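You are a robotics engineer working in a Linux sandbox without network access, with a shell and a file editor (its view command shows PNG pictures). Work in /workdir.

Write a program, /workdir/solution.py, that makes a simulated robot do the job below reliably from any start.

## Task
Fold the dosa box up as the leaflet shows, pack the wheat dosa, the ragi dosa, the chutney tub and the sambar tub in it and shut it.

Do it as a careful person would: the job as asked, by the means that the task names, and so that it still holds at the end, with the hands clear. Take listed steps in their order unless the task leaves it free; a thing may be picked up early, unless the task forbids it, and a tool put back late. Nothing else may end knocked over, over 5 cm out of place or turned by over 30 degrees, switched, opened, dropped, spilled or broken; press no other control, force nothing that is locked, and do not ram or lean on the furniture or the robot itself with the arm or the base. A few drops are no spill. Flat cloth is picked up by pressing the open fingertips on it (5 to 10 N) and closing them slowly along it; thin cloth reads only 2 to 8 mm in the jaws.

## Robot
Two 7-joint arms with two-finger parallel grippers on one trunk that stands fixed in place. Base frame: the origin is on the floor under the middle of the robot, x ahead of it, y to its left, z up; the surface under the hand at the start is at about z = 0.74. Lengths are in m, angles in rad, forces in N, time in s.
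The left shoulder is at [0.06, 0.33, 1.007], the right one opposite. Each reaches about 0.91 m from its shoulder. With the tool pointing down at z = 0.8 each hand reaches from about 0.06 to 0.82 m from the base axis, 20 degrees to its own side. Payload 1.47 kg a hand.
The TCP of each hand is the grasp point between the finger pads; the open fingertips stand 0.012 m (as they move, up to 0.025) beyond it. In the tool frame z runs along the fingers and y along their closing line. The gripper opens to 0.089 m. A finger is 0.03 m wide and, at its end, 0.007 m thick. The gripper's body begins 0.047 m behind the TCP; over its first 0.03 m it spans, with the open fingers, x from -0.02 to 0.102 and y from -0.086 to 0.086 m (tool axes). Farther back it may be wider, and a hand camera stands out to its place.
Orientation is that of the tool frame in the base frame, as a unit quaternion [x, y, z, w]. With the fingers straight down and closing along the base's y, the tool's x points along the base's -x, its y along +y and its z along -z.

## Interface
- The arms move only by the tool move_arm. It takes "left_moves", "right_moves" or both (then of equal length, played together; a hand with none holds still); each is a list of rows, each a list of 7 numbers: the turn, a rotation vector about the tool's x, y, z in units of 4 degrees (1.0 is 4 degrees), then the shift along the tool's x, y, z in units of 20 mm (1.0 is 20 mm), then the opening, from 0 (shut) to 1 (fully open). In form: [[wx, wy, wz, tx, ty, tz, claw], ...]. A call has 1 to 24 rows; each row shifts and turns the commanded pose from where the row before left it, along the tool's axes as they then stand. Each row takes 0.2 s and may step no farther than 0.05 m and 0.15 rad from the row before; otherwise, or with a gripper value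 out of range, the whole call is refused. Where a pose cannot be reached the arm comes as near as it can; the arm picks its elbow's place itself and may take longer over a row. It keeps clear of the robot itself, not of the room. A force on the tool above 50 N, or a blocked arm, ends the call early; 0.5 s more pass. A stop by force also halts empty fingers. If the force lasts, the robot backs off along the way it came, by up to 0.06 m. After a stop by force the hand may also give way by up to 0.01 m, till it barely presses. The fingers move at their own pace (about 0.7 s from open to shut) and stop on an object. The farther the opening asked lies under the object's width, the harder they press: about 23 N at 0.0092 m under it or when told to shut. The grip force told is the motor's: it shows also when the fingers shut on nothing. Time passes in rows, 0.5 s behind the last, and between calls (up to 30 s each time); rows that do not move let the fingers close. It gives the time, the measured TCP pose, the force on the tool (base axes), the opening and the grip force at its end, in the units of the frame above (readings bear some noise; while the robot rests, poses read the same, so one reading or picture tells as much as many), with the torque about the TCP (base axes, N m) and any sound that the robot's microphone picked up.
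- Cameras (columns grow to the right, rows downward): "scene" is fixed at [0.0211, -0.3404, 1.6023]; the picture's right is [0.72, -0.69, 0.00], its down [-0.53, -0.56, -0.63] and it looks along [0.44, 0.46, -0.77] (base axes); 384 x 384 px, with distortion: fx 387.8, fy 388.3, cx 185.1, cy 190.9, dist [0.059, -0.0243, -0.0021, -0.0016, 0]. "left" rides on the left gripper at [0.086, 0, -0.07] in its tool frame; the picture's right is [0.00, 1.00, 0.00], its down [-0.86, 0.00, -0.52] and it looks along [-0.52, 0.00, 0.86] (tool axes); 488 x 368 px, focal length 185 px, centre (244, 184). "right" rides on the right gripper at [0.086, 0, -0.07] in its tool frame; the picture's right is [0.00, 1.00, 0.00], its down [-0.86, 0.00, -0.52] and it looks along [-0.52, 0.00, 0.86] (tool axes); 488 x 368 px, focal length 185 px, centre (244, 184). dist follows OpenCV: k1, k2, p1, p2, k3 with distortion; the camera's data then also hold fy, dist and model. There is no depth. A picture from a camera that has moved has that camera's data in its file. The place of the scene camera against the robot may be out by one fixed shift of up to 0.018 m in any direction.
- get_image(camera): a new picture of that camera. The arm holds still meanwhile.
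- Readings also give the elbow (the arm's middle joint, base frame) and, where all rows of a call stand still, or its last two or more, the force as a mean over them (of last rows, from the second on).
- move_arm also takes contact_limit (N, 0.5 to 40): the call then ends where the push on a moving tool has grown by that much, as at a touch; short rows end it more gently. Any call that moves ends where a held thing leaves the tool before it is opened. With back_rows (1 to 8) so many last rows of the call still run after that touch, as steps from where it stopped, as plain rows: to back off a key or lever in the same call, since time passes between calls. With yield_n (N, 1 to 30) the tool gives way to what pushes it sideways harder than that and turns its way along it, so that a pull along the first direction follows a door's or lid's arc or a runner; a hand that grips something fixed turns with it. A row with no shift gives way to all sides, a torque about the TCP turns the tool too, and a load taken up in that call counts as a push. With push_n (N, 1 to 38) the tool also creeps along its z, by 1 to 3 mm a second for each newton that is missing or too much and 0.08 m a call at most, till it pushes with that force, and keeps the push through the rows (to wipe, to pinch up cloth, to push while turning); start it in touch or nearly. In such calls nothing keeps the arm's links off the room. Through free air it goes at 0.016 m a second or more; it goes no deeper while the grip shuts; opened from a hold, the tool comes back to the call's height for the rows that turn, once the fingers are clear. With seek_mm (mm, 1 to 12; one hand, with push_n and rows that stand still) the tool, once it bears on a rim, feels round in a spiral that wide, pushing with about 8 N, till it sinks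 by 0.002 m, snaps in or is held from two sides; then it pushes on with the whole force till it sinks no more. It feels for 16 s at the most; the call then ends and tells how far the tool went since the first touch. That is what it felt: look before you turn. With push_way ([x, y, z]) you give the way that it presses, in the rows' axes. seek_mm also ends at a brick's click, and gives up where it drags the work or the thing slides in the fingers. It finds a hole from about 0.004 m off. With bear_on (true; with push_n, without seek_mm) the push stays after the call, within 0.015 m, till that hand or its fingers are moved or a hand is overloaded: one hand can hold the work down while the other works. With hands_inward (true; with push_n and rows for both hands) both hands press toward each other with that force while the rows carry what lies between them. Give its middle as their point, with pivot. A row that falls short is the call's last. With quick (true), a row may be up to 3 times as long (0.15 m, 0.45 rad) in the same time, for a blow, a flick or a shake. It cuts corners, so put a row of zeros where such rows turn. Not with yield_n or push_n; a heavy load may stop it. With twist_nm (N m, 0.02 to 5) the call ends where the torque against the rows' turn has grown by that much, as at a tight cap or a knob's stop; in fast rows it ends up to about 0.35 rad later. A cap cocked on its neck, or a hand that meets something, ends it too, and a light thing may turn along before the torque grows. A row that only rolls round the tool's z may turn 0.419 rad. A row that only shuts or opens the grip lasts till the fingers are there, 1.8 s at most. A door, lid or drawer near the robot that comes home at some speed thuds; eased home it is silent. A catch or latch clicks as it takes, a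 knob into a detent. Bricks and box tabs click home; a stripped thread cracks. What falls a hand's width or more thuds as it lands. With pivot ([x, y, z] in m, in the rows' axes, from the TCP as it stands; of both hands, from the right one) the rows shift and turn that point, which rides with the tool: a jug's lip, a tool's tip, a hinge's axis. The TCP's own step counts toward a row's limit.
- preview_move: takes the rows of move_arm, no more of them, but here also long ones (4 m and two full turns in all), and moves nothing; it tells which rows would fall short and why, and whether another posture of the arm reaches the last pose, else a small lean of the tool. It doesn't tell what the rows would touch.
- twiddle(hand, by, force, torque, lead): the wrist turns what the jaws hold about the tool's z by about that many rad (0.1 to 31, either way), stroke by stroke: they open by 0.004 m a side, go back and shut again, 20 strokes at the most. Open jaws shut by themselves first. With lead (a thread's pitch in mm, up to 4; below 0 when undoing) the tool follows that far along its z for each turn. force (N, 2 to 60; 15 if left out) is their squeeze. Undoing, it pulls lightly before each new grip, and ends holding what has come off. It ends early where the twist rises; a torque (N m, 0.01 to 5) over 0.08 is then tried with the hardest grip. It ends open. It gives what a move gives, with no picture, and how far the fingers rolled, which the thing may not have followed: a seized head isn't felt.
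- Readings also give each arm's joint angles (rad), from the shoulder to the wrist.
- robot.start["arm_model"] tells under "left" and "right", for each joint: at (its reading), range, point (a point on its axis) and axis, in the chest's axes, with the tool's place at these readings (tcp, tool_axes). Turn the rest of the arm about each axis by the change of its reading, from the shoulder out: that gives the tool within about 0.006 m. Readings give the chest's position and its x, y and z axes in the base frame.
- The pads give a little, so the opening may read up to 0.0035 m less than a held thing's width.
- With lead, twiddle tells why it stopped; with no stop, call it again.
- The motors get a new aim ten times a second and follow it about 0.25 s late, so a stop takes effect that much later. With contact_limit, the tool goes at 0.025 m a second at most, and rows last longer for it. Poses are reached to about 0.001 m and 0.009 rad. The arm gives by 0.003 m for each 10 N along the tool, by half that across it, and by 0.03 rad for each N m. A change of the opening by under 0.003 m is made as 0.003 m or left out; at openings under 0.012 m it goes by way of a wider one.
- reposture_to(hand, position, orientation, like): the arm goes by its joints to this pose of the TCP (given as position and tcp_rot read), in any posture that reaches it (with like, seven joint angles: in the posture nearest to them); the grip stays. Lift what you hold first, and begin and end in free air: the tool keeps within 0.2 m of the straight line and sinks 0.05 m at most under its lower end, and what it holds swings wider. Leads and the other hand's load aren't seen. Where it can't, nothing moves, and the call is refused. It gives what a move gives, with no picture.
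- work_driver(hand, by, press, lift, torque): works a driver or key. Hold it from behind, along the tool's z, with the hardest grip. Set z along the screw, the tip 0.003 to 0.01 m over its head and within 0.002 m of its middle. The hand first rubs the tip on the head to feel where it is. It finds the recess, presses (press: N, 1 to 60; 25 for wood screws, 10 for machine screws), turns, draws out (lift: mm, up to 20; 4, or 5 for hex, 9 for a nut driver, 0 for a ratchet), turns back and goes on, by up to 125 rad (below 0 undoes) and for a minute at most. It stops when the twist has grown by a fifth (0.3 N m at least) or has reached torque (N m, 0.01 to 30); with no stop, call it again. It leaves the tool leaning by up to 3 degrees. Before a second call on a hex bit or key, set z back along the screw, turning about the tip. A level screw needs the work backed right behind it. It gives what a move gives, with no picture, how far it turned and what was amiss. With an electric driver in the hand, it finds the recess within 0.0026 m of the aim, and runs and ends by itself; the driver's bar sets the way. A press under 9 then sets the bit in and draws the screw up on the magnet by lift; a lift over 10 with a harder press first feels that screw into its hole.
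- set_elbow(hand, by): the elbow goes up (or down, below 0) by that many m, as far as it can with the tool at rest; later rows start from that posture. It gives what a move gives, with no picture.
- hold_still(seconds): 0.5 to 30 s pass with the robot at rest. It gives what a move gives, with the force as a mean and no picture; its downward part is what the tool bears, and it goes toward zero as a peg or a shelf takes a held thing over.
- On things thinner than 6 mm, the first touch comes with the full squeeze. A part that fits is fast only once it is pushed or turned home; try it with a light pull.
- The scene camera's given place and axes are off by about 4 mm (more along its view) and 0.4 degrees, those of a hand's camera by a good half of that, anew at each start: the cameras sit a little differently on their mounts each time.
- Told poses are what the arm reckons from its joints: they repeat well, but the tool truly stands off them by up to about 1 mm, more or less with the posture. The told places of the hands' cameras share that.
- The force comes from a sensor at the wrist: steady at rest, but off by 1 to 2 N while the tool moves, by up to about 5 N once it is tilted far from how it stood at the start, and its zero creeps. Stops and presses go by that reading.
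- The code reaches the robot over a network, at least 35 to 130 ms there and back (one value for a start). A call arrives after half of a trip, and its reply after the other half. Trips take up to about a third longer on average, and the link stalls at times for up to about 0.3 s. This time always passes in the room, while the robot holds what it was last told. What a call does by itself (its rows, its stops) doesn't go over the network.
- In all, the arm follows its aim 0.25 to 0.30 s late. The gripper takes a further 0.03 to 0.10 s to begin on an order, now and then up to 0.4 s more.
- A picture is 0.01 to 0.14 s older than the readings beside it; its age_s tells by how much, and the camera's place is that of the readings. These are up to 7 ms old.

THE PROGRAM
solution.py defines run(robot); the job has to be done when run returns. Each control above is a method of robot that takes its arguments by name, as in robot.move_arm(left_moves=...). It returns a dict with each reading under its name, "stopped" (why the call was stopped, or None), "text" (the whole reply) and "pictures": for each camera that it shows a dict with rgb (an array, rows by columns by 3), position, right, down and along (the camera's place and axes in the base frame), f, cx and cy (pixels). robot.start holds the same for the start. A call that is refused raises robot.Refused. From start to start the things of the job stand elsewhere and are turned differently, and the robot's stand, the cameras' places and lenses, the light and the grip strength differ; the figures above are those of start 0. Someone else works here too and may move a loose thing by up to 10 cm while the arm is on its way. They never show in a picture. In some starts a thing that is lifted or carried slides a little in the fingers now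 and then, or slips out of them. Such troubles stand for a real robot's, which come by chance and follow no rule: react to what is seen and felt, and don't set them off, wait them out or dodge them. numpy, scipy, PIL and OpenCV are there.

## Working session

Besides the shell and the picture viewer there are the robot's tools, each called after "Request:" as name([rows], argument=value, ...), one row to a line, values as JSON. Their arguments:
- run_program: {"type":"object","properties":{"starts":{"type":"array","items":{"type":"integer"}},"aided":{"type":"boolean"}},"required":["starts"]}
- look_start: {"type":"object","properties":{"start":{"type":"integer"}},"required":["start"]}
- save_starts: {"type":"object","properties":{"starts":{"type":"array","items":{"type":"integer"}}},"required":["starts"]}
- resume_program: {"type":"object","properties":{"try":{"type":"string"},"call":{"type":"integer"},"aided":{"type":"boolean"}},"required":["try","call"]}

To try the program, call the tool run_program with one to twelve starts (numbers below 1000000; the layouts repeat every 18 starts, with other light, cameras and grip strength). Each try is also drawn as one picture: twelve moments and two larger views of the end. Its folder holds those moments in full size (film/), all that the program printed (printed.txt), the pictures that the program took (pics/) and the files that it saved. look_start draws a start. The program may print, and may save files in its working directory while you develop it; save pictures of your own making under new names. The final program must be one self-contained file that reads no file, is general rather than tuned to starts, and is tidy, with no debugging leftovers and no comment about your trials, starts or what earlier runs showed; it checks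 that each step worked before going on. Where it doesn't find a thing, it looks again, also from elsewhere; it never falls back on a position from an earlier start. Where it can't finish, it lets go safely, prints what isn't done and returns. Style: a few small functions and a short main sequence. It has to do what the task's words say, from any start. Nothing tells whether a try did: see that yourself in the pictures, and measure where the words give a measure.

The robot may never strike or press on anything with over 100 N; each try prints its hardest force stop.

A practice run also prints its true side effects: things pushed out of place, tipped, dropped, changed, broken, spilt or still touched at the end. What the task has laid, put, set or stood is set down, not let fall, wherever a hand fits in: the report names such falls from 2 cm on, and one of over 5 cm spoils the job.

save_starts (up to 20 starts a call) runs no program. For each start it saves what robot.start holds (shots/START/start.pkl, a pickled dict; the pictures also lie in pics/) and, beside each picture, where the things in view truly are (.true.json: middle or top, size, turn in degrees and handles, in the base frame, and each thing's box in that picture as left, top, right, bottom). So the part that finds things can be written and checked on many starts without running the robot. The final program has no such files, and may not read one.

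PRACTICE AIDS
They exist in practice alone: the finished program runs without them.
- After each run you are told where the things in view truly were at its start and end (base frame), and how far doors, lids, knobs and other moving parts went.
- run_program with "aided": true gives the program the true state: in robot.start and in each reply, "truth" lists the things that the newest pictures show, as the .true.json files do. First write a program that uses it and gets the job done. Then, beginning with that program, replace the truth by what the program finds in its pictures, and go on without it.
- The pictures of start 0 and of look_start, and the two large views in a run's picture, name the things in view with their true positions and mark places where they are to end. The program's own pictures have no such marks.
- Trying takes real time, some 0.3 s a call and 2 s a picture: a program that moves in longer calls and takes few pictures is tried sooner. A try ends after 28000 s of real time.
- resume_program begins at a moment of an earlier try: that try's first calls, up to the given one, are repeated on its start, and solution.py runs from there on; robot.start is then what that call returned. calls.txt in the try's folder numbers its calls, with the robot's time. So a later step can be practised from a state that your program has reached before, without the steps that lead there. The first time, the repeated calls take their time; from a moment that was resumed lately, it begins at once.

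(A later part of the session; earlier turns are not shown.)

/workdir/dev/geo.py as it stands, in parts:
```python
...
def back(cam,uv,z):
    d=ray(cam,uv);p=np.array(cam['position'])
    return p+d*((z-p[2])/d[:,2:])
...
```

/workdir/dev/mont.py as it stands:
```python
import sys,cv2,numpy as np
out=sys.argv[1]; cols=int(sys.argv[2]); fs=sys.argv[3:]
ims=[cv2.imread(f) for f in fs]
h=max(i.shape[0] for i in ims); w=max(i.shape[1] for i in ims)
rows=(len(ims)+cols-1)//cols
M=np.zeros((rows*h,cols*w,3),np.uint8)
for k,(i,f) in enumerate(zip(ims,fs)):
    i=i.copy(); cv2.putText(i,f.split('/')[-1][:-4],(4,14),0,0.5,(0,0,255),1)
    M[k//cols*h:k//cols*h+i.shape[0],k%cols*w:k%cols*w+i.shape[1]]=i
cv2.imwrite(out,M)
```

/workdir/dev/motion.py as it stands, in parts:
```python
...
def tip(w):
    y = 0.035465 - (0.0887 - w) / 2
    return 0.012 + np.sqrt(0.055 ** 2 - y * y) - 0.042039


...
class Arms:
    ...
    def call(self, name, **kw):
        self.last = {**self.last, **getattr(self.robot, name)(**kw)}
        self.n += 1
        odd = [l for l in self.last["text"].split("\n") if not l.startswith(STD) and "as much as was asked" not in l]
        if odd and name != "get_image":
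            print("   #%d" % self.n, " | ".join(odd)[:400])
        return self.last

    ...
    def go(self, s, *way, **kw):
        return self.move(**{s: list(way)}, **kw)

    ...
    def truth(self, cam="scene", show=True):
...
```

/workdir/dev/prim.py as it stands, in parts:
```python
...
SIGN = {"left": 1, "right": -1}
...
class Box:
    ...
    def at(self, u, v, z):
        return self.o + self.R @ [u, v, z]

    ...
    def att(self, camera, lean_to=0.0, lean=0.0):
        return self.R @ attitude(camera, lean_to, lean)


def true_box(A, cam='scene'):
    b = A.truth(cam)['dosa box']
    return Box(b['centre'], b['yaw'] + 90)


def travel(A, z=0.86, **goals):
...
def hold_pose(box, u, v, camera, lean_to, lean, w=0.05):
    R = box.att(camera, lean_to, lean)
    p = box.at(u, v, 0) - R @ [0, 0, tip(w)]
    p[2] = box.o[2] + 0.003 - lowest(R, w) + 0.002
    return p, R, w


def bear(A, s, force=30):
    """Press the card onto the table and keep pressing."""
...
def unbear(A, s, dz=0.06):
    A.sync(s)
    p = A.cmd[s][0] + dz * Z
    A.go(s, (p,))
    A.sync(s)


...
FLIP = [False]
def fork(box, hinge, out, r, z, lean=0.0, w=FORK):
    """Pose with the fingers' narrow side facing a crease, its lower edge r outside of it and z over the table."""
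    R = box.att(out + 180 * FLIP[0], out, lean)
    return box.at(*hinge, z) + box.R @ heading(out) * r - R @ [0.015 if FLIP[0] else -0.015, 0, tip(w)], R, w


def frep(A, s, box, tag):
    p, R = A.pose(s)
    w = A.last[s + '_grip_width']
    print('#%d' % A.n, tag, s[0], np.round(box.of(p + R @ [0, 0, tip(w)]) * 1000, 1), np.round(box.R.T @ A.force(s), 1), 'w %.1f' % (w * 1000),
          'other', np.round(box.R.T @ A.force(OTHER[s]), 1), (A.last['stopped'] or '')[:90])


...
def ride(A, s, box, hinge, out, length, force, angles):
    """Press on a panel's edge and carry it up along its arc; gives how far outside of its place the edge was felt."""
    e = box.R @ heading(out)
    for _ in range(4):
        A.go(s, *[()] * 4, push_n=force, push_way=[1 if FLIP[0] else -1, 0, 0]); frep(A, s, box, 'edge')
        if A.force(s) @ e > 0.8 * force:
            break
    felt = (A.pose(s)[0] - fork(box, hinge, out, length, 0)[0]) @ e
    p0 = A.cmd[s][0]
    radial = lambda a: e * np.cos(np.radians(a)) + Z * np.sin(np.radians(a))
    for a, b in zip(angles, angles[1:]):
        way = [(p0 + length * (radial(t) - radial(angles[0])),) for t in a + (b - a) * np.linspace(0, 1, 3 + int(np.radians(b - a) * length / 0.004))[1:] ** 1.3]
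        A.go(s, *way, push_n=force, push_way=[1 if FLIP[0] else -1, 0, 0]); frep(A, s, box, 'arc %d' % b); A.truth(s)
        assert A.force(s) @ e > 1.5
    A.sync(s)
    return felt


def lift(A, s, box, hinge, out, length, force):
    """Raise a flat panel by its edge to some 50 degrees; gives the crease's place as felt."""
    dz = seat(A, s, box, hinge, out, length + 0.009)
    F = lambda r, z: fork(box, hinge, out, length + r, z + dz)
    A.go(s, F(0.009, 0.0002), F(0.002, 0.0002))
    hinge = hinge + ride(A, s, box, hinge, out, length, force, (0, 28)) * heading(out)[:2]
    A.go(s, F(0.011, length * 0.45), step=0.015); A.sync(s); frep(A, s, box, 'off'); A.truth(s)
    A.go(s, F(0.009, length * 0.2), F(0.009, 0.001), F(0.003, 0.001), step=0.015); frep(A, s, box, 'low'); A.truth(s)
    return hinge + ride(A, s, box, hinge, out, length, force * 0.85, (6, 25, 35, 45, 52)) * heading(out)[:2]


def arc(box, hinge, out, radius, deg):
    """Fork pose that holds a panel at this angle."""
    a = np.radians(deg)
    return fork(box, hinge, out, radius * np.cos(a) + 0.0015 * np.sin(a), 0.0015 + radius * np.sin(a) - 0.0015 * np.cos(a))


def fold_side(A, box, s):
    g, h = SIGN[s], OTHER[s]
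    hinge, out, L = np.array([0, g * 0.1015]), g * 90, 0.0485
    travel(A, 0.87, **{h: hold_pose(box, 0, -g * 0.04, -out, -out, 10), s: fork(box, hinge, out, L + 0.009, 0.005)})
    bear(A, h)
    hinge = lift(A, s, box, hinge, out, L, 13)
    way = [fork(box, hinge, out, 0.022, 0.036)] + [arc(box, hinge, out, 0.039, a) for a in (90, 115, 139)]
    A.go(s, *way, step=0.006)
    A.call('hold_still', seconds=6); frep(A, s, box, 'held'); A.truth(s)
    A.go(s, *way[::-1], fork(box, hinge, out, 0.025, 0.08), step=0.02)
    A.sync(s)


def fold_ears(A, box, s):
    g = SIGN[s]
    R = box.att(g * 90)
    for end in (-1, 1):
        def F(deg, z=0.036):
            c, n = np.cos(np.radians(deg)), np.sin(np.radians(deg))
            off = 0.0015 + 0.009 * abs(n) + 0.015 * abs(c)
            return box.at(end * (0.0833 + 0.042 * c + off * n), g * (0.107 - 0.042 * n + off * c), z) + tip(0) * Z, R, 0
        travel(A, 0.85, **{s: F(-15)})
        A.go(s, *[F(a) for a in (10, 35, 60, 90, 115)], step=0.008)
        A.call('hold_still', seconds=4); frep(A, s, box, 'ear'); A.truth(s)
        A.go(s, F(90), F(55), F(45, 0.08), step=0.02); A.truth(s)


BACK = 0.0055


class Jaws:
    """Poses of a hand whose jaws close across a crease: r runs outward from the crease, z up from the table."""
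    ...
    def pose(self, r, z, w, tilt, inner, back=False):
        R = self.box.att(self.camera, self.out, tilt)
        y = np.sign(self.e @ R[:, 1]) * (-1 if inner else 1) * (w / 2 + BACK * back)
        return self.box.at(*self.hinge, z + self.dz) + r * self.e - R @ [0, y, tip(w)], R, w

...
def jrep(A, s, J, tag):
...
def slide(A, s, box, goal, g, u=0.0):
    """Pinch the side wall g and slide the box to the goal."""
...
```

View /tmp/m.png

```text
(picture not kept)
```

```bash
cd /workdir
cat runs/016_start0/printed.txt | head -40; ls runs/016_start0; sed -n 70,110p runs/016_start0/calls.txt | cut -c1-200
```

```text
   truth ([0.453, 0.215, 0.742], -105.0, 0) lbe=68 lfe=67 ls=80 rbe=66 rfe=68 rs=81
#5 pinch l p [0.4789 0.3129 0.7846] err [-0.3 -0.1  0.1] [0. 0. 0.] F [ 0.1 -0.3  0.4] w 0.0028 20.2
#6 moved l p [0.5218 0.2807 0.7847] err [-0.6 -0.1  0.2] [-0.4 -0.2  0.1] F [ 0.4 -0.1  0.5] w 0.0028 20.1
   truth ([0.495, 0.182, 0.742], -105.0, 0) lbe=68 lfe=67 ls=81 rbe=66 rfe=67 rs=81
None
[-0.22, -0.297, 0.67, 2.983, 0.463, 0.436, 1.316] [0.983, 0.775, -0.274, 1.569, 0.431, 0.702, 2.314] [0.0222, 0.288, 1.2989] [0.2059, -0.1372, 1.1809]
   bear right [-3.  -3.2 13.5]
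dz 6.141001112891509e-05
#15 edge out [104.1   2.1] in [104.1   2.1] F r,z 5.4 8.9 grip 17.5 other [-5.  -7.9 30.8]
#16 arc 15 out [85.1 26.7] in [85.1 26.7] F r,z -0.2 0.1 grip 18.0 other [-5.4 -7.7 31.3]
Traceback (most recent call last):
  File "solution.py", line 385, in run
    back_lift(A, s, J, L, 9, (0, 15, 35, 55))
    ~~~~~~~~~^^^^^^^^^^^^^^^^^^^^^^^^^^^^^^^^
  File "solution.py", line 360, in back_lift
    assert A.force(s) @ J.e > 2
           ^^^^^^^^^^^^^^^^^^^^
AssertionError
calls.txt
film
film.png
pics
printed.txt
solution.py
70 130.8 s move_arm
71 130.9 s get_image
72 131.9 s move_arm
73 132.9 s move_arm
74 133.0 s get_image
75 133.0 s get_image
76 134.6 s move_arm
77 135.4 s move_arm
78 139.0 s move_arm
79 140.2 s move_arm
80 141.8 s move_arm
81 143.1 s move_arm
82 144.1 s move_arm
83 144.1 s get_image
84 145.0 s move_arm
85 148.6 s move_arm
86 149.6 s move_arm
87 151.9 s move_arm
88 152.9 s move_arm
89 153.9 s move_arm
90 155.7 s move_arm
```

```bash
cd /workdir; sed -n 345,400p runs/016_start0/solution.py
```

```text
def back_lift(A, s, J, length, force, angles):
    P = lambda r, z: J.pose(length + r, z, 0, 0, True, True)
    A.go(s, P(0.009, -0.004), step=0.001, contact_limit=3)
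    J.dz += (A.pose(s)[0] - P(0.009, 0)[0])[2]
    print('dz', J.dz)
    A.sync(s)
    A.go(s, P(0.009, 0.0002), P(0.003, 0.0002))
    way = list(A.cmd[s][1].T @ -J.e)
    A.go(s, (), (), push_n=force, push_way=way); jrep(A, s, J, 'edge')
    J.hinge += ((A.pose(s)[0] - P(0, 0)[0]) @ J.e) * heading(J.out)[:2]
    p0 = A.cmd[s][0]
    radial = lambda a: J.e * np.cos(np.radians(a)) + Z * np.sin(np.radians(a))
    for a, b in zip(angles, angles[1:]):
        A.go(s, *[(p0 + length * (radial(t) - J.e),) for t in np.linspace(a, b, 7)[1:]], push_n=force, push_way=way); jrep(A, s, J, 'arc %d' % b)
        assert A.force(s) @ J.e > 2
    A.sync(s)


def slide(A, s, box, goal, g, u=0.0):
    """Pinch the side wall g and slide the box to the goal."""
    P = lambda b, z, w: (b.at(u, g * 0.1015, z) + tip(0) * Z, b.att(g * 90 - 90), w)
    travel(A, 0.87, **{s: P(box, 0.02, 0.035)})
    A.go(s, (None, None, 0.0015)); A.rep(s, 'pinch')
    A.go(s, P(goal, 0.02, 0.0015), (), step=0.015); A.rep(s, 'moved')
    A.go(s, (None, None, 0.03))
    A.go(s, P(goal, 0.09, 0.03))

def run(robot):
    A = Arms(robot)
    box = true_box(A, 'left')
    s, h = 'left', 'right'
    A.go(h, (box.at(0, -0.14, 0.14),))
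    slide(A, s, box, Box(box.at(0.05, -0.02, 0), box.yaw), 1)
    box = true_box(A, 'left')
    J = Jaws(box, (-0.0865, 0.015), 180, 90)
    L = 0.1015
    print(travel(A, 0.87, **{h: hold_pose(box, 0.04, -0.04, -90, -90, 10, 0.04), s: J.pose(L + 0.009, 0.005, 0, 0, True, True)}))
    print(A.last['left_joint angles'], A.last['right_joint angles'], A.last['left_elbow'], A.last['right_elbow'])
    bear(A, h)
    back_lift(A, s, J, L, 9, (0, 15, 35, 55))
    A.truth(h)
    H0, H1, H2 = np.array([0, 0.0015]), np.array([0, 0.0495]), np.array([-0.007, 0.0495])
    A.go(s, *[J.on(H0, 0.095, a, 0, t, True) for a, t in ((65, 6), (78, 12), (90, 12))], step=0.01)
    A.go(s, J.on(H0, 0.093, 90, 0.055, 12, True), (), step=0.003); jrep(A, s, J, 'up'); A.truth(h)
    for a in (110, 135, 160, 180):
        A.go(s, J.on(H1, 0.044, a, 0.055, 12, True), (), step=0.005); jrep(A, s, J, 'over %d' % a); A.truth(h)
    for a in (195, 210, 225, 240, 255, 270):
        gap = np.interp(a, (180, 225), (0.006, 0))
        w = 0.007 + 0.038 * np.cos(np.radians(a - 180)) + 0.0015 * np.sin(np.radians(a - 180)) + 0.0015 + gap
        A.go(s, J.on(H2, 0.038, a, w, np.interp(a, (180, 240), (12, 0)), True), (), (), step=0.004); jrep(A, s, J, 'down %d' % a); A.truth(h)
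    A.go(s, (None, None, 0.005), (), ()); jrep(A, s, J, 'squeeze'); A.truth(h)
    A.go(s, (None, None, 0.04), (), (), ()); A.truth(h)
    A.go(s, (A.cmd[s][0] + 0.1 * Z,)); A.truth(h); A.truth(s)
```

```bash
cd /workdir; cat > dev/t12.py <<'E'

def run(robot):
    A = Arms(robot)
    box = true_box(A, 'right')
    s, h = 'left', 'right'
    FLIP[0] = True
    hinge, out = np.array([-0.0865, 0.015]), 180
    A.go(s, arc(box, hinge, out, 0.092, 70), fork(box, hinge, out, 0.085, 0.08), step=0.02)
    J = Jaws(box, (-0.0865, 0.03), 180, 90)
    P = lambda r, z, w=0, t=0: J.pose(r / 1000, z / 1000, w / 1000, t, True)
    print(travel(A, 0.87, **{s: P(95, 58)})); A.truth(h)
    for pts in (((72, 60), (52, 73)), ((30, 81), (8, 86)), ((-12, 84), (-28, 77)), ((-38, 68), (-42, 59))):
        A.go(s, *[P(*q) for q in pts], (), step=0.008); jrep(A, s, J, 'over'); A.truth(h)
    A.go(s, P(-42, 59, 54), (), step=0.003); jrep(A, s, J, 'open'); A.truth(s)
    for q in ((-43, 50, 52), (-42, 40, 47), (-38, 30, 41), (-31, 22, 33), (-22, 17, 24), (-13, 15, 15)):
        A.go(s, P(*q), (), (), step=0.003); jrep(A, s, J, 'down'); A.truth(s)
    A.go(s, (P(-8.5, 15, 10)[0], None, 0.004), (), ()); jrep(A, s, J, 'squeeze'); A.truth(h)
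    A.go(s, (None, None, 0.04), (), (), ()); A.truth(h)
    A.go(s, (A.cmd[s][0] + 0.1 * Z,)); A.truth(h); A.truth(s)
E
cat dev/motion.py dev/prim.py dev/t12.py > solution.py
```

```text
(no output)
```

Request:
resume_program(try="runs/019_start0", call=109, aided=true)

```text
start 0: the program ran to its end; ended at 211 s after 36 calls; force stops 0; side effects: dosa box is still touched; picture: runs/021_start0/film.png
truly, at the start (base frame, m): dosa box middle [0.447, 0.21, 0.741], turned -105.0 degrees; wheat dosa middle [0.412, -0.051, 0.765], turned -161.0 degrees; dosa box inside top [0.448, 0.209, 0.743], turned -105.0 degrees; ragi dosa middle [0.431, -0.118, 0.765], turned -166.0 degrees; chutney tub middle [0.501, -0.195, 0.767], turned -164.0 degrees; sambar tub middle [0.414, -0.221, 0.767], turned -164.0 degrees; dosa box left back ear middle [0.586, 0.302, 0.741], turned to 0.0 degrees (shut 90.0, open 0.0); dosa box back wall middle [0.554, 0.181, 0.741], turned to -0.0 degrees (shut 90.0, open 0.0); dosa box left lid wing middle [0.688, 0.264, 0.741], turned to 0.0 degrees (shut 90.0, open 0.0); dosa box lid middle [0.656, 0.154, 0.741], turned to 0.0 degrees (shut 90.0, open 0.0); dosa box left side middle [0.479, 0.331, 0.741], turned to 0.0 degrees (shut 90.0, open 0.0); parts board middle [0.438, -0.141, 0.745], turned -164.0 degrees; dosa box right back ear middle [0.521, 0.06, 0.741], turned to 0.0 degrees (shut 90.0, open 0.0); dosa box lid flap middle [0.753, 0.127, 0.741], turned to 0.0 degrees (shut 90.0, open 0.0); dosa box right lid wing middle [0.629, 0.041, 0.741], turned to 0.0 degrees (shut 90.0, open 0.0); dosa box right side middle [0.414, 0.088, 0.741], turned to 0.0 degrees (shut 90.0, open 0.0)
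truly, at the end (base frame, m): dosa box middle [0.503, 0.183, 0.741], turned -105.0 degrees; wheat dosa middle [0.412, -0.051, 0.765], turned -161.0 degrees; dosa box inside top [0.505, 0.183, 0.743], turned -105.0 degrees; ragi dosa middle [0.431, -0.118, 0.765], turned -166.0 degrees; chutney tub middle [0.501, -0.195, 0.767], turned -164.0 degrees; sambar tub middle [0.414, -0.221, 0.767], turned -164.0 degrees; dosa box right back ear middle [0.573, 0.08, 0.769], turned to 65.7 degrees (shut 90.0, open 0.0); dosa box right side middle [0.475, 0.082, 0.765], turned to 80.4 degrees (shut 90.0, open 0.0); dosa box inner wall middle [0.394, 0.214, 0.811], turned to 1.1 degrees (shut 90.0, open 0.0); dosa box back wall middle [0.61, 0.154, 0.741], turned to 0.0 degrees (shut 90.0, open 0.0); dosa box wall top middle [0.393, 0.214, 0.784], turned to 38.2 degrees (shut 90.0, open 0.0); dosa box left front ear middle [0.439, 0.281, 0.77], turned to 80.8 degrees (shut 90.0, open 0.0); dosa box front wall middle [0.406, 0.21, 0.761], turned to 53.9 degrees (shut 90.0, open 0.0); dosa box right front ear middle [0.398, 0.132, 0.77], turned to 80.6 degrees (shut 90.0, open 0.0); dosa box left back ear middle [0.615, 0.236, 0.769], turned to 67.8 degrees (shut 90.0, open 0.0); dosa box left side middle [0.532, 0.285, 0.765], turned to 80.7 degrees (shut 90.0, open 0.0)
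truly, parts that move: dosa box left back ear turns from 90 (shut) to 0 (open) degrees: 0 at the start, 0 to 67.8 on the way, 67.8 at the end; dosa box back wall turns from 90 (shut) to 0 (open) degrees: -0 at the start, -0.1 to -0 on the way, 0 at the end; dosa box left lid wing turns from 90 (shut) to 0 (open) degrees: 0 at the start, 0 to 0 on the way, 0 at the end; dosa box lid turns from 90 (shut) to 0 (open) degrees: 0 at the start, -0.1 to 0 on the way, -0 at the end; dosa box left side turns from 90 (shut) to 0 (open) degrees: 0 at the start, 0 to 81.4 on the way, 80.7 at the end; dosa box right back ear turns from 90 (shut) to 0 (open) degrees: 0 at the start, 0 to 65.7 on the way, 65.7 at the end; dosa box lid flap turns from 90 (shut) to 0 (open) degrees: 0 at the start, 0 to 0 on the way, 0 at the end; dosa box right lid wing turns from 90 (shut) to 0 (open) degrees: 0 at the start, 0 to 0 on the way, 0 at the end
87 ls=71 rbe=66 rfe=87 rs=72 wt=21
#10 over out [-26.8  76.7] in [-26.8  76.7] F r,z 4.1 1.7 grip 17.6 other [ 0.3 -2.4 27.1]
   truth ([0.503, 0.183, 0.741], -105.0, 0) fw=96 iw=10 lbe=68 lfe=108 ls=72 rbe=66 rfe=108 rs=72 wt=32
#12 over out [-39.9  69.8] in [-39.9  69.8] F r,z 23.6 34.4 grip 17.7 other [ 5.7  1.7 25.6]
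   truth ([0.503, 0.183, 0.741], -106.0, 0) fw=103 iw=6 lbe=68 lfe=139 ls=69 rbe=66 rfe=143 rs=70 wt=38
#14 open out [11.4 61.7] in [-45.3  62.1] F r,z 0.7 4.2 grip 1.0 other [ 0.7 -2.1 27.3]
   truth ([0.504, 0.183, 0.741], -106.0, 0) fw=98 iw=10 lbe=68 lfe=118 ls=68 rbe=66 rfe=118 rs=68 wt=39
#16 down out [ 8.4 52.5] in [-46.8  52.7] F r,z 0.3 4.5 grip 0.7 other [ 0.8 -2.2 27.3]
   truth ([0.503, 0.183, 0.741], -106.0, 0) fw=98 iw=10 lbe=68 lfe=117 ls=69 rbe=66 rfe=117 rs=69 wt=39
#18 down out [ 4.7 43.8] in [-46.1  44.2] F r,z 0.8 5.5 grip 0.9 other [ 0.8 -2.3 27.4]
   truth ([0.503, 0.183, 0.741], -106.0, 0) fw=98 iw=10 lbe=68 lfe=116 ls=69 rbe=66 rfe=116 rs=69 wt=39
#20 down out [ 2.7 37.2] in [-44.4  37.6] F r,z 4.9 15.1 grip 4.8 other [ 1.2 -1.7 27.1]
   truth ([0.504, 0.183, 0.741], -106.0, 0) fw=97 iw=11 lbe=68 lfe=117 ls=70 rbe=66 rfe=117 rs=70 wt=41
#22 down out [ 4.5 32.8] in [-41.1  33.2] F r,z 8.2 24.8 grip 10.1 other [ 1.6 -1.2 26.6]
   truth ([0.504, 0.183, 0.741], -106.0, 0) fw=98 iw=10 lbe=68 lfe=119 ls=69 rbe=66 rfe=119 rs=69 wt=40
#24 down out [ 8.7 26.4] in [-38.1  26.5] F r,z 1.8 15.2 grip 9.4 other [ 1.1 -2.  27. ]
   truth ([0.504, 0.183, 0.741], -106.0, 0) fw=91 iw=14 lbe=68 lfe=114 ls=73 rbe=66 rfe=114 rs=73 wt=54
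#26 down out [11.2 24.1] in [-35.3  24.6] F r,z -1.8 13.5 grip 9.6 other [ 0.9 -1.9 27. ]
   truth ([0.504, 0.183, 0.741], -106.0, 0) fw=86 iw=14 lbe=68 lfe=110 ls=74 rbe=66 rfe=110 rs=74 wt=60
#28 squeeze out [13.6 23.6] in [-33.1  24.1] F r,z -1.3 13.5 grip 9.3 other [ 1.  -1.9 27.1]
   truth ([0.504, 0.183, 0.741], -106.0, 0) fw=84 iw=14 lbe=68 lfe=108 ls=74 rbe=66 rfe=108 rs=74 wt=63
   #30 stopped in row 1 (left hand): the held thing left the tool; the commanded pose is now the measured one
   truth ([0.503, 0.183, 0.741], -105.0, 0) fw=79 iw=13 lbe=68 lfe=103 ls=81 rbe=66 rfe=104 rs=80 wt=75
   #33 stopped in row 3 (left hand): the held thing left the tool; the commanded pose is now the measured one
   truth ([0.503, 0.183, 0.741], -105.0, 0) fw=54 iw=1 lbe=68 lfe=81 ls=81 rbe=66 rfe=81 rs=80 wt=38
   truth ([0.503, 0.183, 0.741], -105.0, 0) fw=54 iw=1 lbe=68 lfe=81 ls=81 rbe=66 rfe=81 rs=80 wt=38
```

```bash
cd /workdir; head -12 runs/021_start0/printed.txt; ls runs/021_start0/pics | grep png | tr '\n' ' '; python dev/mont.py /tmp/m.png 3 $(ls runs/021_start0/pics/*.png | tail -15 | sed -n '2,7p;9p;11p;15p')
```

```text
   truth ([0.503, 0.183, 0.741], -105.0, 0) fw=72 iw=9 lbe=68 lfe=83 ls=72 rbe=66 rfe=83 rs=72 wt=29
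None
   truth ([0.503, 0.183, 0.741], -105.0, 0) fw=38 iw=1 lbe=68 lfe=67 ls=72 rbe=66 rfe=68 rs=72 wt=14
#6 over out [52.  73.1] in [52.  73.1] F r,z 1.7 -0.2 grip 17.4 other [ 0.3 -2.4 26.8]
   truth ([0.503, 0.183, 0.741], -105.0, 0) fw=57 iw=3 lbe=68 lfe=76 ls=71 rbe=66 rfe=76 rs=72 wt=18
#8 over out [ 7.2 86.3] in [ 7.2 86.3] F r,z 1.6 0.3 grip 17.8 other [ 0.3 -2.6 27.5]
   truth ([0.503, 0.183, 0.741], -105.0, 0) fw=82 iw=4 lbe=68 lfe=87 ls=71 rbe=66 rfe=87 rs=72 wt=21
#10 over out [-26.8  76.7] in [-26.8  76.7] F r,z 4.1 1.7 grip 17.6 other [ 0.3 -2.4 27.1]
   truth ([0.503, 0.183, 0.741], -105.0, 0) fw=96 iw=10 lbe=68 lfe=108 ls=72 rbe=66 rfe=108 rs=72 wt=32
#12 over out [-39.9  69.8] in [-39.9  69.8] F r,z 23.6 34.4 grip 17.7 other [ 5.7  1.7 25.6]
   truth ([0.503, 0.183, 0.741], -106.0, 0) fw=103 iw=6 lbe=68 lfe=139 ls=69 rbe=66 rfe=143 rs=70 wt=38
#14 open out [11.4 61.7] in [-45.3  62.1] F r,z 0.7 4.2 grip 1.0 other [ 0.7 -2.1 27.3]
137_right.png 138_right.png 143_right.png 145_right.png 147_right.png 149_right.png 151_right.png 154_left.png 156_left.png 158_left.png 160_left.png 162_left.png 164_left.png 167_left.png 169_right.png 172_right.png 175_right.png 176_left.png 
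```

View /tmp/m.png

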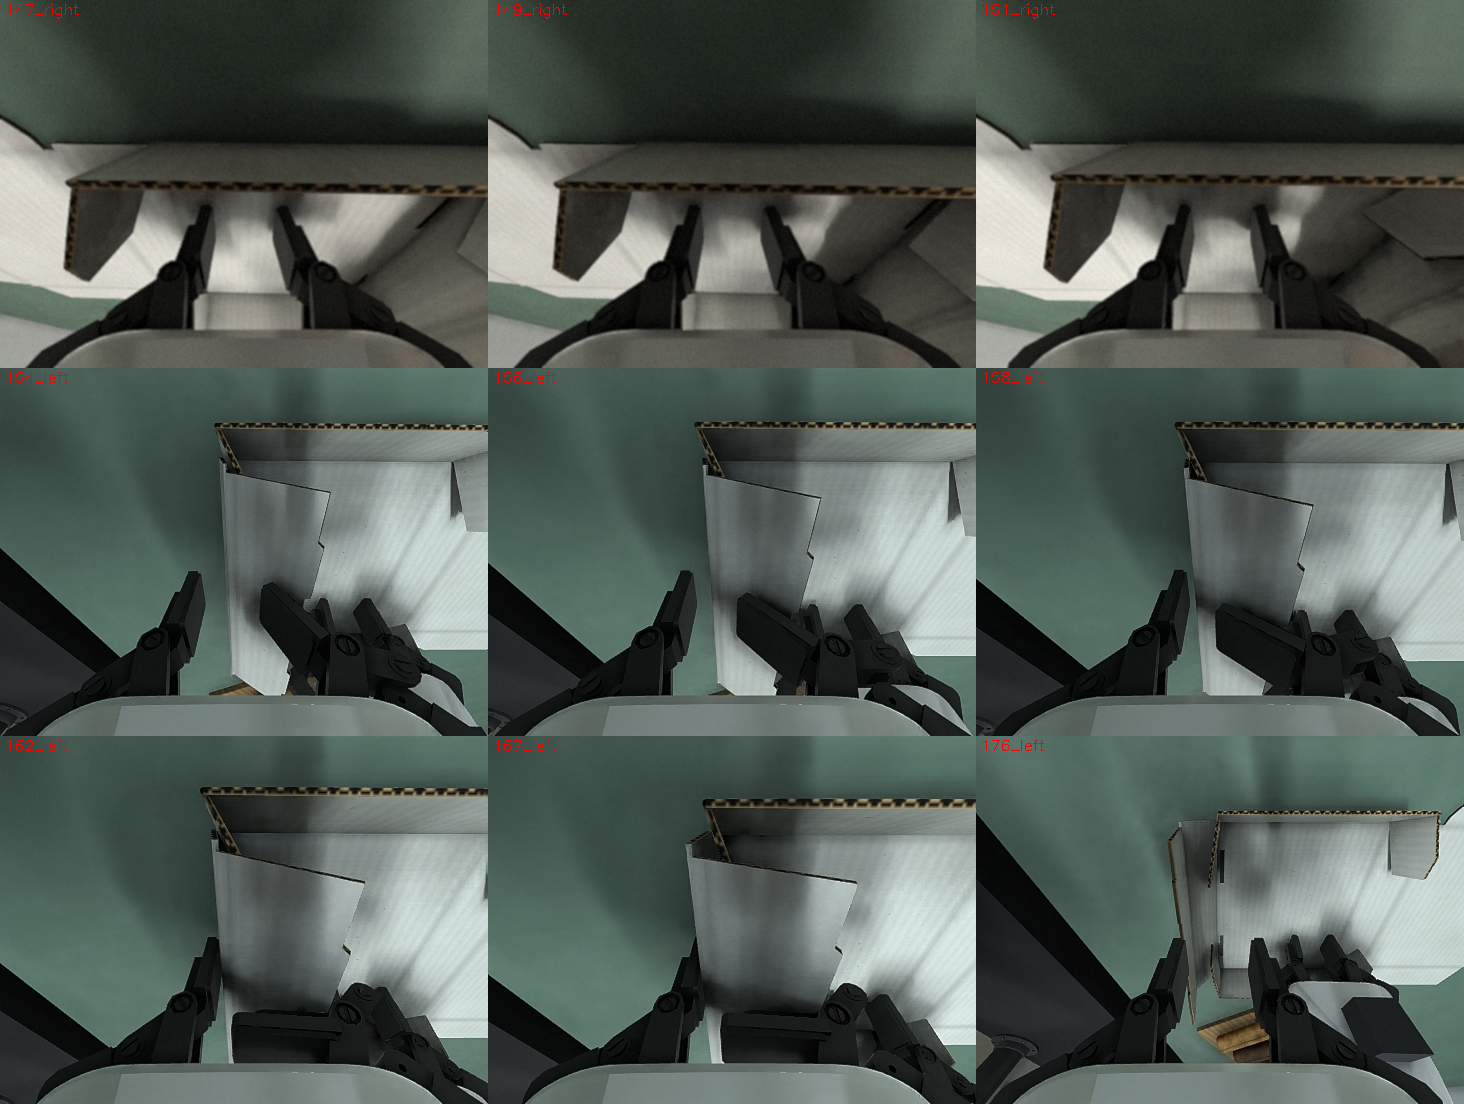

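```bash
cd /workdir
python - <<'E'
s=open('/workdir/dev/prim.py').read()
s=s.replace("for a in (90, 115, 139)]\n    A.go(s, *way, step=0.006)","for a in (90, 115, 135, 151)]\n    A.go(s, *way, step=0.006)")
s=s.replace("g * (0.107 - 0.042 * n + off * c)","g * (0.1025 - 0.042 * n + off * c)")
s=s.replace("for a in (10, 35, 60, 90, 115)], step=0.008)","for a in (10, 35, 60, 90, 115, 140)], step=0.008)")
s=s.replace("A.go(s, F(90), F(55), F(45, 0.08), step=0.02); A.truth(s)","A.go(s, F(115), F(90), F(70), F(60, 0.08), step=0.02); A.truth(s)")
s=s.replace("frep(A, s, box, 'arc %d' % b); A.truth(s)","frep(A, s, box, 'arc %d' % b)")
s=s.replace("frep(A, s, box, 'off'); A.truth(s)","frep(A, s, box, 'off')").replace("frep(A, s, box, 'low'); A.truth(s)","frep(A, s, box, 'low')")
open('/workdir/dev/prim.py','w').write(s)
E
cat > dev/t13.py <<'E'

def run(robot):
    A = Arms(robot)
    box = true_box(A, None)
    fold_side(A, box, 'right')
    unbear(A, 'left')
    box = true_box(A, 'left')
    fold_side(A, box, 'left')
    box = true_box(A, 'left')
    fold_ears(A, box, 'left')
    unbear(A, 'right')
    box = true_box(A, 'right')
    travel(A, 0.87, left=hold_pose(box, 0, 0.035, 90, 90, 10), right=fork(box, (-0.1, -0.1), -90, 0.03, 0.09))
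    bear(A, 'left', 15)
    fold_ears(A, box, 'right')
    unbear(A, 'left', 0.1)
    box = true_box(A, 'left')
    A.go('right', (box.at(0, -0.14, 0.14),))
    slide(A, 'left', box, Box(box.at(0.05, -0.02, 0), box.yaw), 1)
    box = true_box(A, 'left')
    s, h = 'left', 'right'
    FLIP[0] = True
    hinge, out, L = np.array([-0.0865, 0.015]), 180, 0.1015
    print(travel(A, 0.87, **{h: hold_pose(box, 0.04, -0.045, -90, -90, 10, 0.04), s: fork(box, hinge, out, L + 0.009, 0.005)}))
    bear(A, h)
    hinge = lift(A, s, box, hinge, out, L, 11)
    A.go(s, *[arc(box, hinge, out, 0.092, a) for a in (65, 78, 90)], step=0.01)
    A.call('hold_still', seconds=3); frep(A, s, box, 'up'); A.truth(h)
E
cat dev/motion.py dev/prim.py dev/t13.py > solution.py
```

```text
(no output)
```

Request:
run_program(starts=[0], aided=true)

```text
start 0: the program ran to its end; ended at 182 s after 103 calls; force stops 0; side effects: dosa box is still touched; dosa box inner is still touched; picture: runs/022_start0/film.png
truly, at the start (base frame, m): dosa box middle [0.447, 0.21, 0.741], turned -105.0 degrees; wheat dosa middle [0.412, -0.051, 0.765], turned -161.0 degrees; dosa box inside top [0.448, 0.209, 0.743], turned -105.0 degrees; ragi dosa middle [0.431, -0.118, 0.765], turned -166.0 degrees; chutney tub middle [0.501, -0.195, 0.767], turned -164.0 degrees; sambar tub middle [0.414, -0.221, 0.767], turned -164.0 degrees; dosa box left back ear middle [0.586, 0.302, 0.741], turned to 0.0 degrees (shut 90.0, open 0.0); dosa box back wall middle [0.554, 0.181, 0.741], turned to -0.0 degrees (shut 90.0, open 0.0); dosa box left lid wing middle [0.688, 0.264, 0.741], turned to 0.0 degrees (shut 90.0, open 0.0); dosa box lid middle [0.656, 0.154, 0.741], turned to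 0.0 degrees (shut 90.0, open 0.0); dosa box left side middle [0.479, 0.331, 0.741], turned to 0.0 degrees (shut 90.0, open 0.0); parts board middle [0.438, -0.141, 0.745], turned -164.0 degrees; dosa box right back ear middle [0.521, 0.06, 0.741], turned to 0.0 degrees (shut 90.0, open 0.0); dosa box lid flap middle [0.753, 0.127, 0.741], turned to 0.0 degrees (shut 90.0, open 0.0); dosa box right lid wing middle [0.629, 0.041, 0.741], turned to 0.0 degrees (shut 90.0, open 0.0); dosa box right side middle [0.414, 0.088, 0.741], turned to 0.0 degrees (shut 90.0, open 0.0)
truly, at the end (base frame, m): dosa box middle [0.484, 0.214, 0.742], turned -98.0 degrees; wheat dosa middle [0.412, -0.051, 0.765], turned -161.0 degrees; dosa box inside top [0.486, 0.214, 0.743], turned -98.0 degrees; ragi dosa middle [0.431, -0.118, 0.765], turned -166.0 degrees; chutney tub middle [0.501, -0.195, 0.767], turned -164.0 degrees; sambar tub middle [0.414, -0.221, 0.767], turned -164.0 degrees; dosa box inner wall middle [0.392, 0.228, 0.815], turned to 9.9 degrees (shut 90.0, open 0.0); dosa box wall top middle [0.382, 0.229, 0.79], turned to 33.2 degrees (shut 90.0, open 0.0); dosa box right side middle [0.468, 0.105, 0.764], turned to 68.0 degrees (shut 90.0, open 0.0); dosa box right back ear middle [0.571, 0.109, 0.771], turned to 49.8 degrees (shut 90.0, open 0.0); dosa box back wall middle [0.594, 0.198, 0.741], turned to 0.0 degrees (shut 90.0, open 0.0); dosa box front wall middle [0.39, 0.228, 0.764], turned to 68.8 degrees (shut 90.0, open 0.0); dosa box right front ear middle [0.385, 0.144, 0.775], turned to 80.3 degrees (shut 90.0, open 0.0); dosa box left front ear middle [0.392, 0.346, 0.763], turned to -21.9 degrees (shut 90.0, open 0.0); dosa box left side middle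 [0.5, 0.32, 0.765], turned to 77.7 degrees (shut 90.0, open 0.0); dosa box left back ear middle [0.609, 0.305, 0.765], turned to -3.3 degrees (shut 90.0, open 0.0)
truly, parts that move: dosa box left back ear turns from 90 (shut) to 0 (open) degrees: 0 at the start, -38.4 to 0 on the way, -3.3 at the end; dosa box back wall turns from 90 (shut) to 0 (open) degrees: -0 at the start, -0 to 0.5 on the way, 0 at the end; dosa box left lid wing turns from 90 (shut) to 0 (open) degrees: 0 at the start, 0 to 0.1 on the way, 0.1 at the end; dosa box lid turns from 90 (shut) to 0 (open) degrees: 0 at the start, -0.7 to 0 on the way, -0 at the end; dosa box left side turns from 90 (shut) to 0 (open) degrees: 0 at the start, 0 to 149.2 on the way, 77.7 at the end; dosa box right back ear turns from 90 (shut) to 0 (open) degrees: 0 at the start, -30.1 to 88.8 on the way, 49.8 at the end; dosa box lid flap turns from 90 (shut) to 0 (open) degrees: 0 at the start, 0 to 0 on the way, 0 at the end; dosa box right lid wing turns from 90 (shut) to 0 (open) degrees: 0 at the start, 0 to 0.2 on the way, 0.2 at the end
truth ([0.456, 0.211, 0.741], -101.0, 0) lbe=-18 lfe=-6 ls=87 rbe=-13 rfe=-14 rs=86
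#52 ear l [58.1 56.  28.8] [ 0.2 -0.   0.2] w 0.0 other [-1.5 -3.  27.2] 
   truth ([0.447, 0.214, 0.741], -99.0, 0) fw=1 lbe=-3 ls=87 rbe=-13 rfe=-14 rs=86
   truth ([0.447, 0.214, 0.741], -99.0, 0) fw=1 lbe=-3 ls=87 rbe=-13 rfe=-14 rs=86
   #56 stopped in row 2 (right hand): the held thing left the tool; the commanded pose is now the measured one
   truth ([0.447, 0.214, 0.742], -99.0, 0) lbe=-3 ls=87 rbe=-13 rfe=-14 rs=86
   bear left [-2.9 -2.  15.3]
#65 ear r [-68.1 -60.6  35.3] [-5.9 -1.6  1.4] w 0.0 other [ 5.5  0.5 13.9] 
   truth ([0.469, 0.215, 0.741], -94.0, 0) lbe=-3 lfe=-6 ls=87 rbe=-13 rfe=94 rs=94 wt=1
   truth ([0.469, 0.215, 0.741], -94.0, 0) lbe=-3 lfe=-6 ls=87 rbe=-13 rfe=54 rs=86 wt=1
#72 ear r [ 71.9 -63.5  40.7] [ 8.4 -2.4  4.5] w 0.0 other [-5.   1.5 15.2] 
   truth ([0.43, 0.24, 0.741], -98.0, 0) lbe=-3 lfe=-6 ls=87 rbe=89 rfe=53 rs=92
   truth ([0.431, 0.24, 0.741], -98.0, 0) lbe=-3 lfe=-6 ls=87 rbe=50 rfe=53 rs=87
   #76 stopped in row 3 (left hand): the held thing left the tool; the commanded pose is now the measured one
   truth ([0.431, 0.24, 0.742], -98.0, 0) lbe=-3 lfe=-6 ls=87 rbe=50 rfe=53 rs=87
#82 pinch l p [0.4452 0.3406 0.784 ] err [-0.4  0.  -0.2] [0. 0. 0.] F [ 0.  -0.2  0.4] w 0.0028 20.3
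#83 moved l p [0.4916 0.3131 0.7848] err [-0.3 -0.6  0.3] [ 0.1 -0.2 -0.1] F [ 0.4 -0.6  0.3] w 0.0028 19.7
   truth ([0.477, 0.213, 0.742], -98.0, 0) lbe=-3 lfe=-6 ls=87 rbe=50 rfe=53 rs=87
None
   bear right [-2.1 -2.9 12.7]
dz -0.0
#92 edge l [-200.5   16.     0.2] [-10.9   1.1   7.3] w 30.1 other [-4.2 -6.1 29.9] 
#93 arc 28 l [-183.6   16.1   46.5] [-5.4  2.1  0.9] w 30.1 other [-1.8 -4.2 28.4] 
#94 off l [-206.8   14.5   46.5] [-0.2 -0.1  0. ] w 30.1 other [-1.9 -4.1 29. ] 
#95 low l [-203.9   15.3    1.1] [ 0.1 -0.5  0.7] w 30.1 other [-1.1 -3.4 27.6] 
#96 edge l [-196.8   15.3    0.3] [-10.6  -1.5   6.1] w 30.4 other [-1.3 -3.5 27.9] 
#97 arc 25 l [-190.    15.9   31. ] [-7.9  0.6  1. ] w 29.5 other [-0.3 -2.4 27.2] 
#98 arc 35 l [-181.8   15.6   46.7] [-6.8  0.8  1.5] w 29.5 other [-0.2 -2.3 27.5] 
#99 arc 45 l [-169.8   15.5   60.9] [-4.8  0.7  1.2] w 29.5 other [-0.3 -2.3 27.3] 
#100 arc 52 l [-159.8   15.5   69.2] [-4.4 -0.2  1.6] w 29.5 other [-0.1 -2.3 27.4] 
#102 up l [-94.3  14.8  95.7] [-2.2 -0.2  2. ] w 30.1 other [ 0.1 -2.1 27.2] 
   truth ([0.484, 0.214, 0.742], -98.0, 0) fw=69 iw=10 lbe=-3 lfe=-22 ls=78 rbe=50 rfe=80 rs=68 wt=33
```

```bash
cd /workdir; grep -E "truth|held|ear" runs/022_start0/printed.txt | head -30; tail -3 runs/022_start0/calls.txt
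```

```text
   truth ([0.447, 0.21, 0.741], -105.0, 0) 
   bear left [-5.5 -3.2 21.6]
#17 held r [  0.9 -76.   24.8] [-0.6 -9.6  6.1] w 30.4 other [-4.3  2.2 30. ] 
   truth ([0.452, 0.215, 0.741], -105.0, 0) rbe=-30 rfe=-30 rs=147
   #20 stopped in row 2 (left hand): the held thing left the tool; the commanded pose is now the measured one
   truth ([0.452, 0.215, 0.742], -105.0, 0) rbe=-13 rfe=-14 rs=86
   bear right [-2.5 -3.5 14. ]
#38 held l [ 0.5 82.8 23.2] [-1.9  8.5  6.5] w 30.4 other [-3.4 -8.8 31. ] 
   truth ([0.452, 0.215, 0.741], -105.0, 0) lbe=-38 lfe=-38 ls=149 rbe=-13 rfe=-14 rs=86
   truth ([0.452, 0.215, 0.741], -105.0, 0) lbe=-18 lfe=-18 ls=87 rbe=-13 rfe=-14 rs=86
#45 ear l [-63.4  56.3  30. ] [-4.  -1.8  8.4] w 0.0 other [  4.1 -10.9  30.6] 
   truth ([0.458, 0.208, 0.741], -102.0, 0) lbe=-26 lfe=-25 ls=145 rbe=-13 rfe=-14 rs=86
   truth ([0.456, 0.211, 0.741], -101.0, 0) lbe=-18 lfe=-6 ls=87 rbe=-13 rfe=-14 rs=86
#52 ear l [58.1 56.  28.8] [ 0.2 -0.   0.2] w 0.0 other [-1.5 -3.  27.2] 
   truth ([0.447, 0.214, 0.741], -99.0, 0) fw=1 lbe=-3 ls=87 rbe=-13 rfe=-14 rs=86
   truth ([0.447, 0.214, 0.741], -99.0, 0) fw=1 lbe=-3 ls=87 rbe=-13 rfe=-14 rs=86
   #56 stopped in row 2 (right hand): the held thing left the tool; the commanded pose is now the measured one
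   truth ([0.447, 0.214, 0.742], -99.0, 0) lbe=-3 ls=87 rbe=-13 rfe=-14 rs=86
   bear left [-2.9 -2.  15.3]
#65 ear r [-68.1 -60.6  35.3] [-5.9 -1.6  1.4] w 0.0 other [ 5.5  0.5 13.9] 
   truth ([0.469, 0.215, 0.741], -94.0, 0) lbe=-3 lfe=-6 ls=87 rbe=-13 rfe=94 rs=94 wt=1
   truth ([0.469, 0.215, 0.741], -94.0, 0) lbe=-3 lfe=-6 ls=87 rbe=-13 rfe=54 rs=86 wt=1
#72 ear r [ 71.9 -63.5  40.7] [ 8.4 -2.4  4.5] w 0.0 other [-5.   1.5 15.2] 
   truth ([0.43, 0.24, 0.741], -98.0, 0) lbe=-3 lfe=-6 ls=87 rbe=89 rfe=53 rs=92
   truth ([0.431, 0.24, 0.741], -98.0, 0) lbe=-3 lfe=-6 ls=87 rbe=50 rfe=53 rs=87
   #76 stopped in row 3 (left hand): the held thing left the tool; the commanded pose is now the measured one
   truth ([0.431, 0.24, 0.742], -98.0, 0) lbe=-3 lfe=-6 ls=87 rbe=50 rfe=53 rs=87
   truth ([0.477, 0.213, 0.742], -98.0, 0) lbe=-3 lfe=-6 ls=87 rbe=50 rfe=53 rs=87
   bear right [-2.1 -2.9 12.7]
   truth ([0.484, 0.214, 0.742], -98.0, 0) fw=69 iw=10 lbe=-3 lfe=-22 ls=78 rbe=50 rfe=80 rs=68 wt=33
101 178.4 s move_arm
102 182.0 s hold_still
103 182.1 s get_image
```

```bash
cd /workdir
python - <<'E'
s=open('/workdir/dev/prim.py').read()
a=s.index("def fold_ears"); b=s.index("BACK = 0.0055")
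s=s[:a]+'''def fold_ears(A, box, s):
    g = SIGN[s]
    for end in (-1, 1):
        R = box.att(g * 90, 90 - 90 * end, 6)
        def F(deg, z=0.010):
            c, n = np.cos(np.radians(deg)), np.sin(np.radians(deg))
            u = 0.0833 + 0.046 * c + 0.0015 * n + 0.0065 * np.tanh(n / 0.25)
            v = 0.1022 - 0.046 * n + 0.0015 * c + 0.015 * np.tanh(c / 0.25)
            return box.at(end * u, g * v, z) - R[:, 2] * tip(0), R, 0
        travel(A, 0.85, **{s: F(-40)})
        for way in ((-15, 10), (35, 60), (75, 90), (105, 120), (133, 145)):
            A.go(s, *[F(a) for a in way], step=0.008); frep(A, s, box, 'ear')
            if end < 0: A.truth(s)
        A.call('hold_still', seconds=4); frep(A, s, box, 'ear'); A.truth(s)
        A.go(s, F(120), F(105), F(90), F(75), F(65), F(60, 0.08), step=0.02); A.truth(s)


'''+s[b:]
open('/workdir/dev/prim.py','w').write(s)
E
cat > dev/t13.py <<'E'

def run(robot):
    A = Arms(robot)
    box = true_box(A, 'left')
    fold_ears(A, box, 'left')
    unbear(A, 'right')
    box = true_box(A, 'right')
    travel(A, 0.87, left=hold_pose(box, 0, 0.035, 90, 90, 10, 0), right=fork(box, (-0.1, -0.1), -90, 0.03, 0.09))
    bear(A, 'left', 33)
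    fold_ears(A, box, 'right')
    unbear(A, 'left', 0.1)
    box = true_box(A, 'left')
E
cat dev/motion.py dev/prim.py dev/t13.py > solution.py
```

```text
(no output)
```

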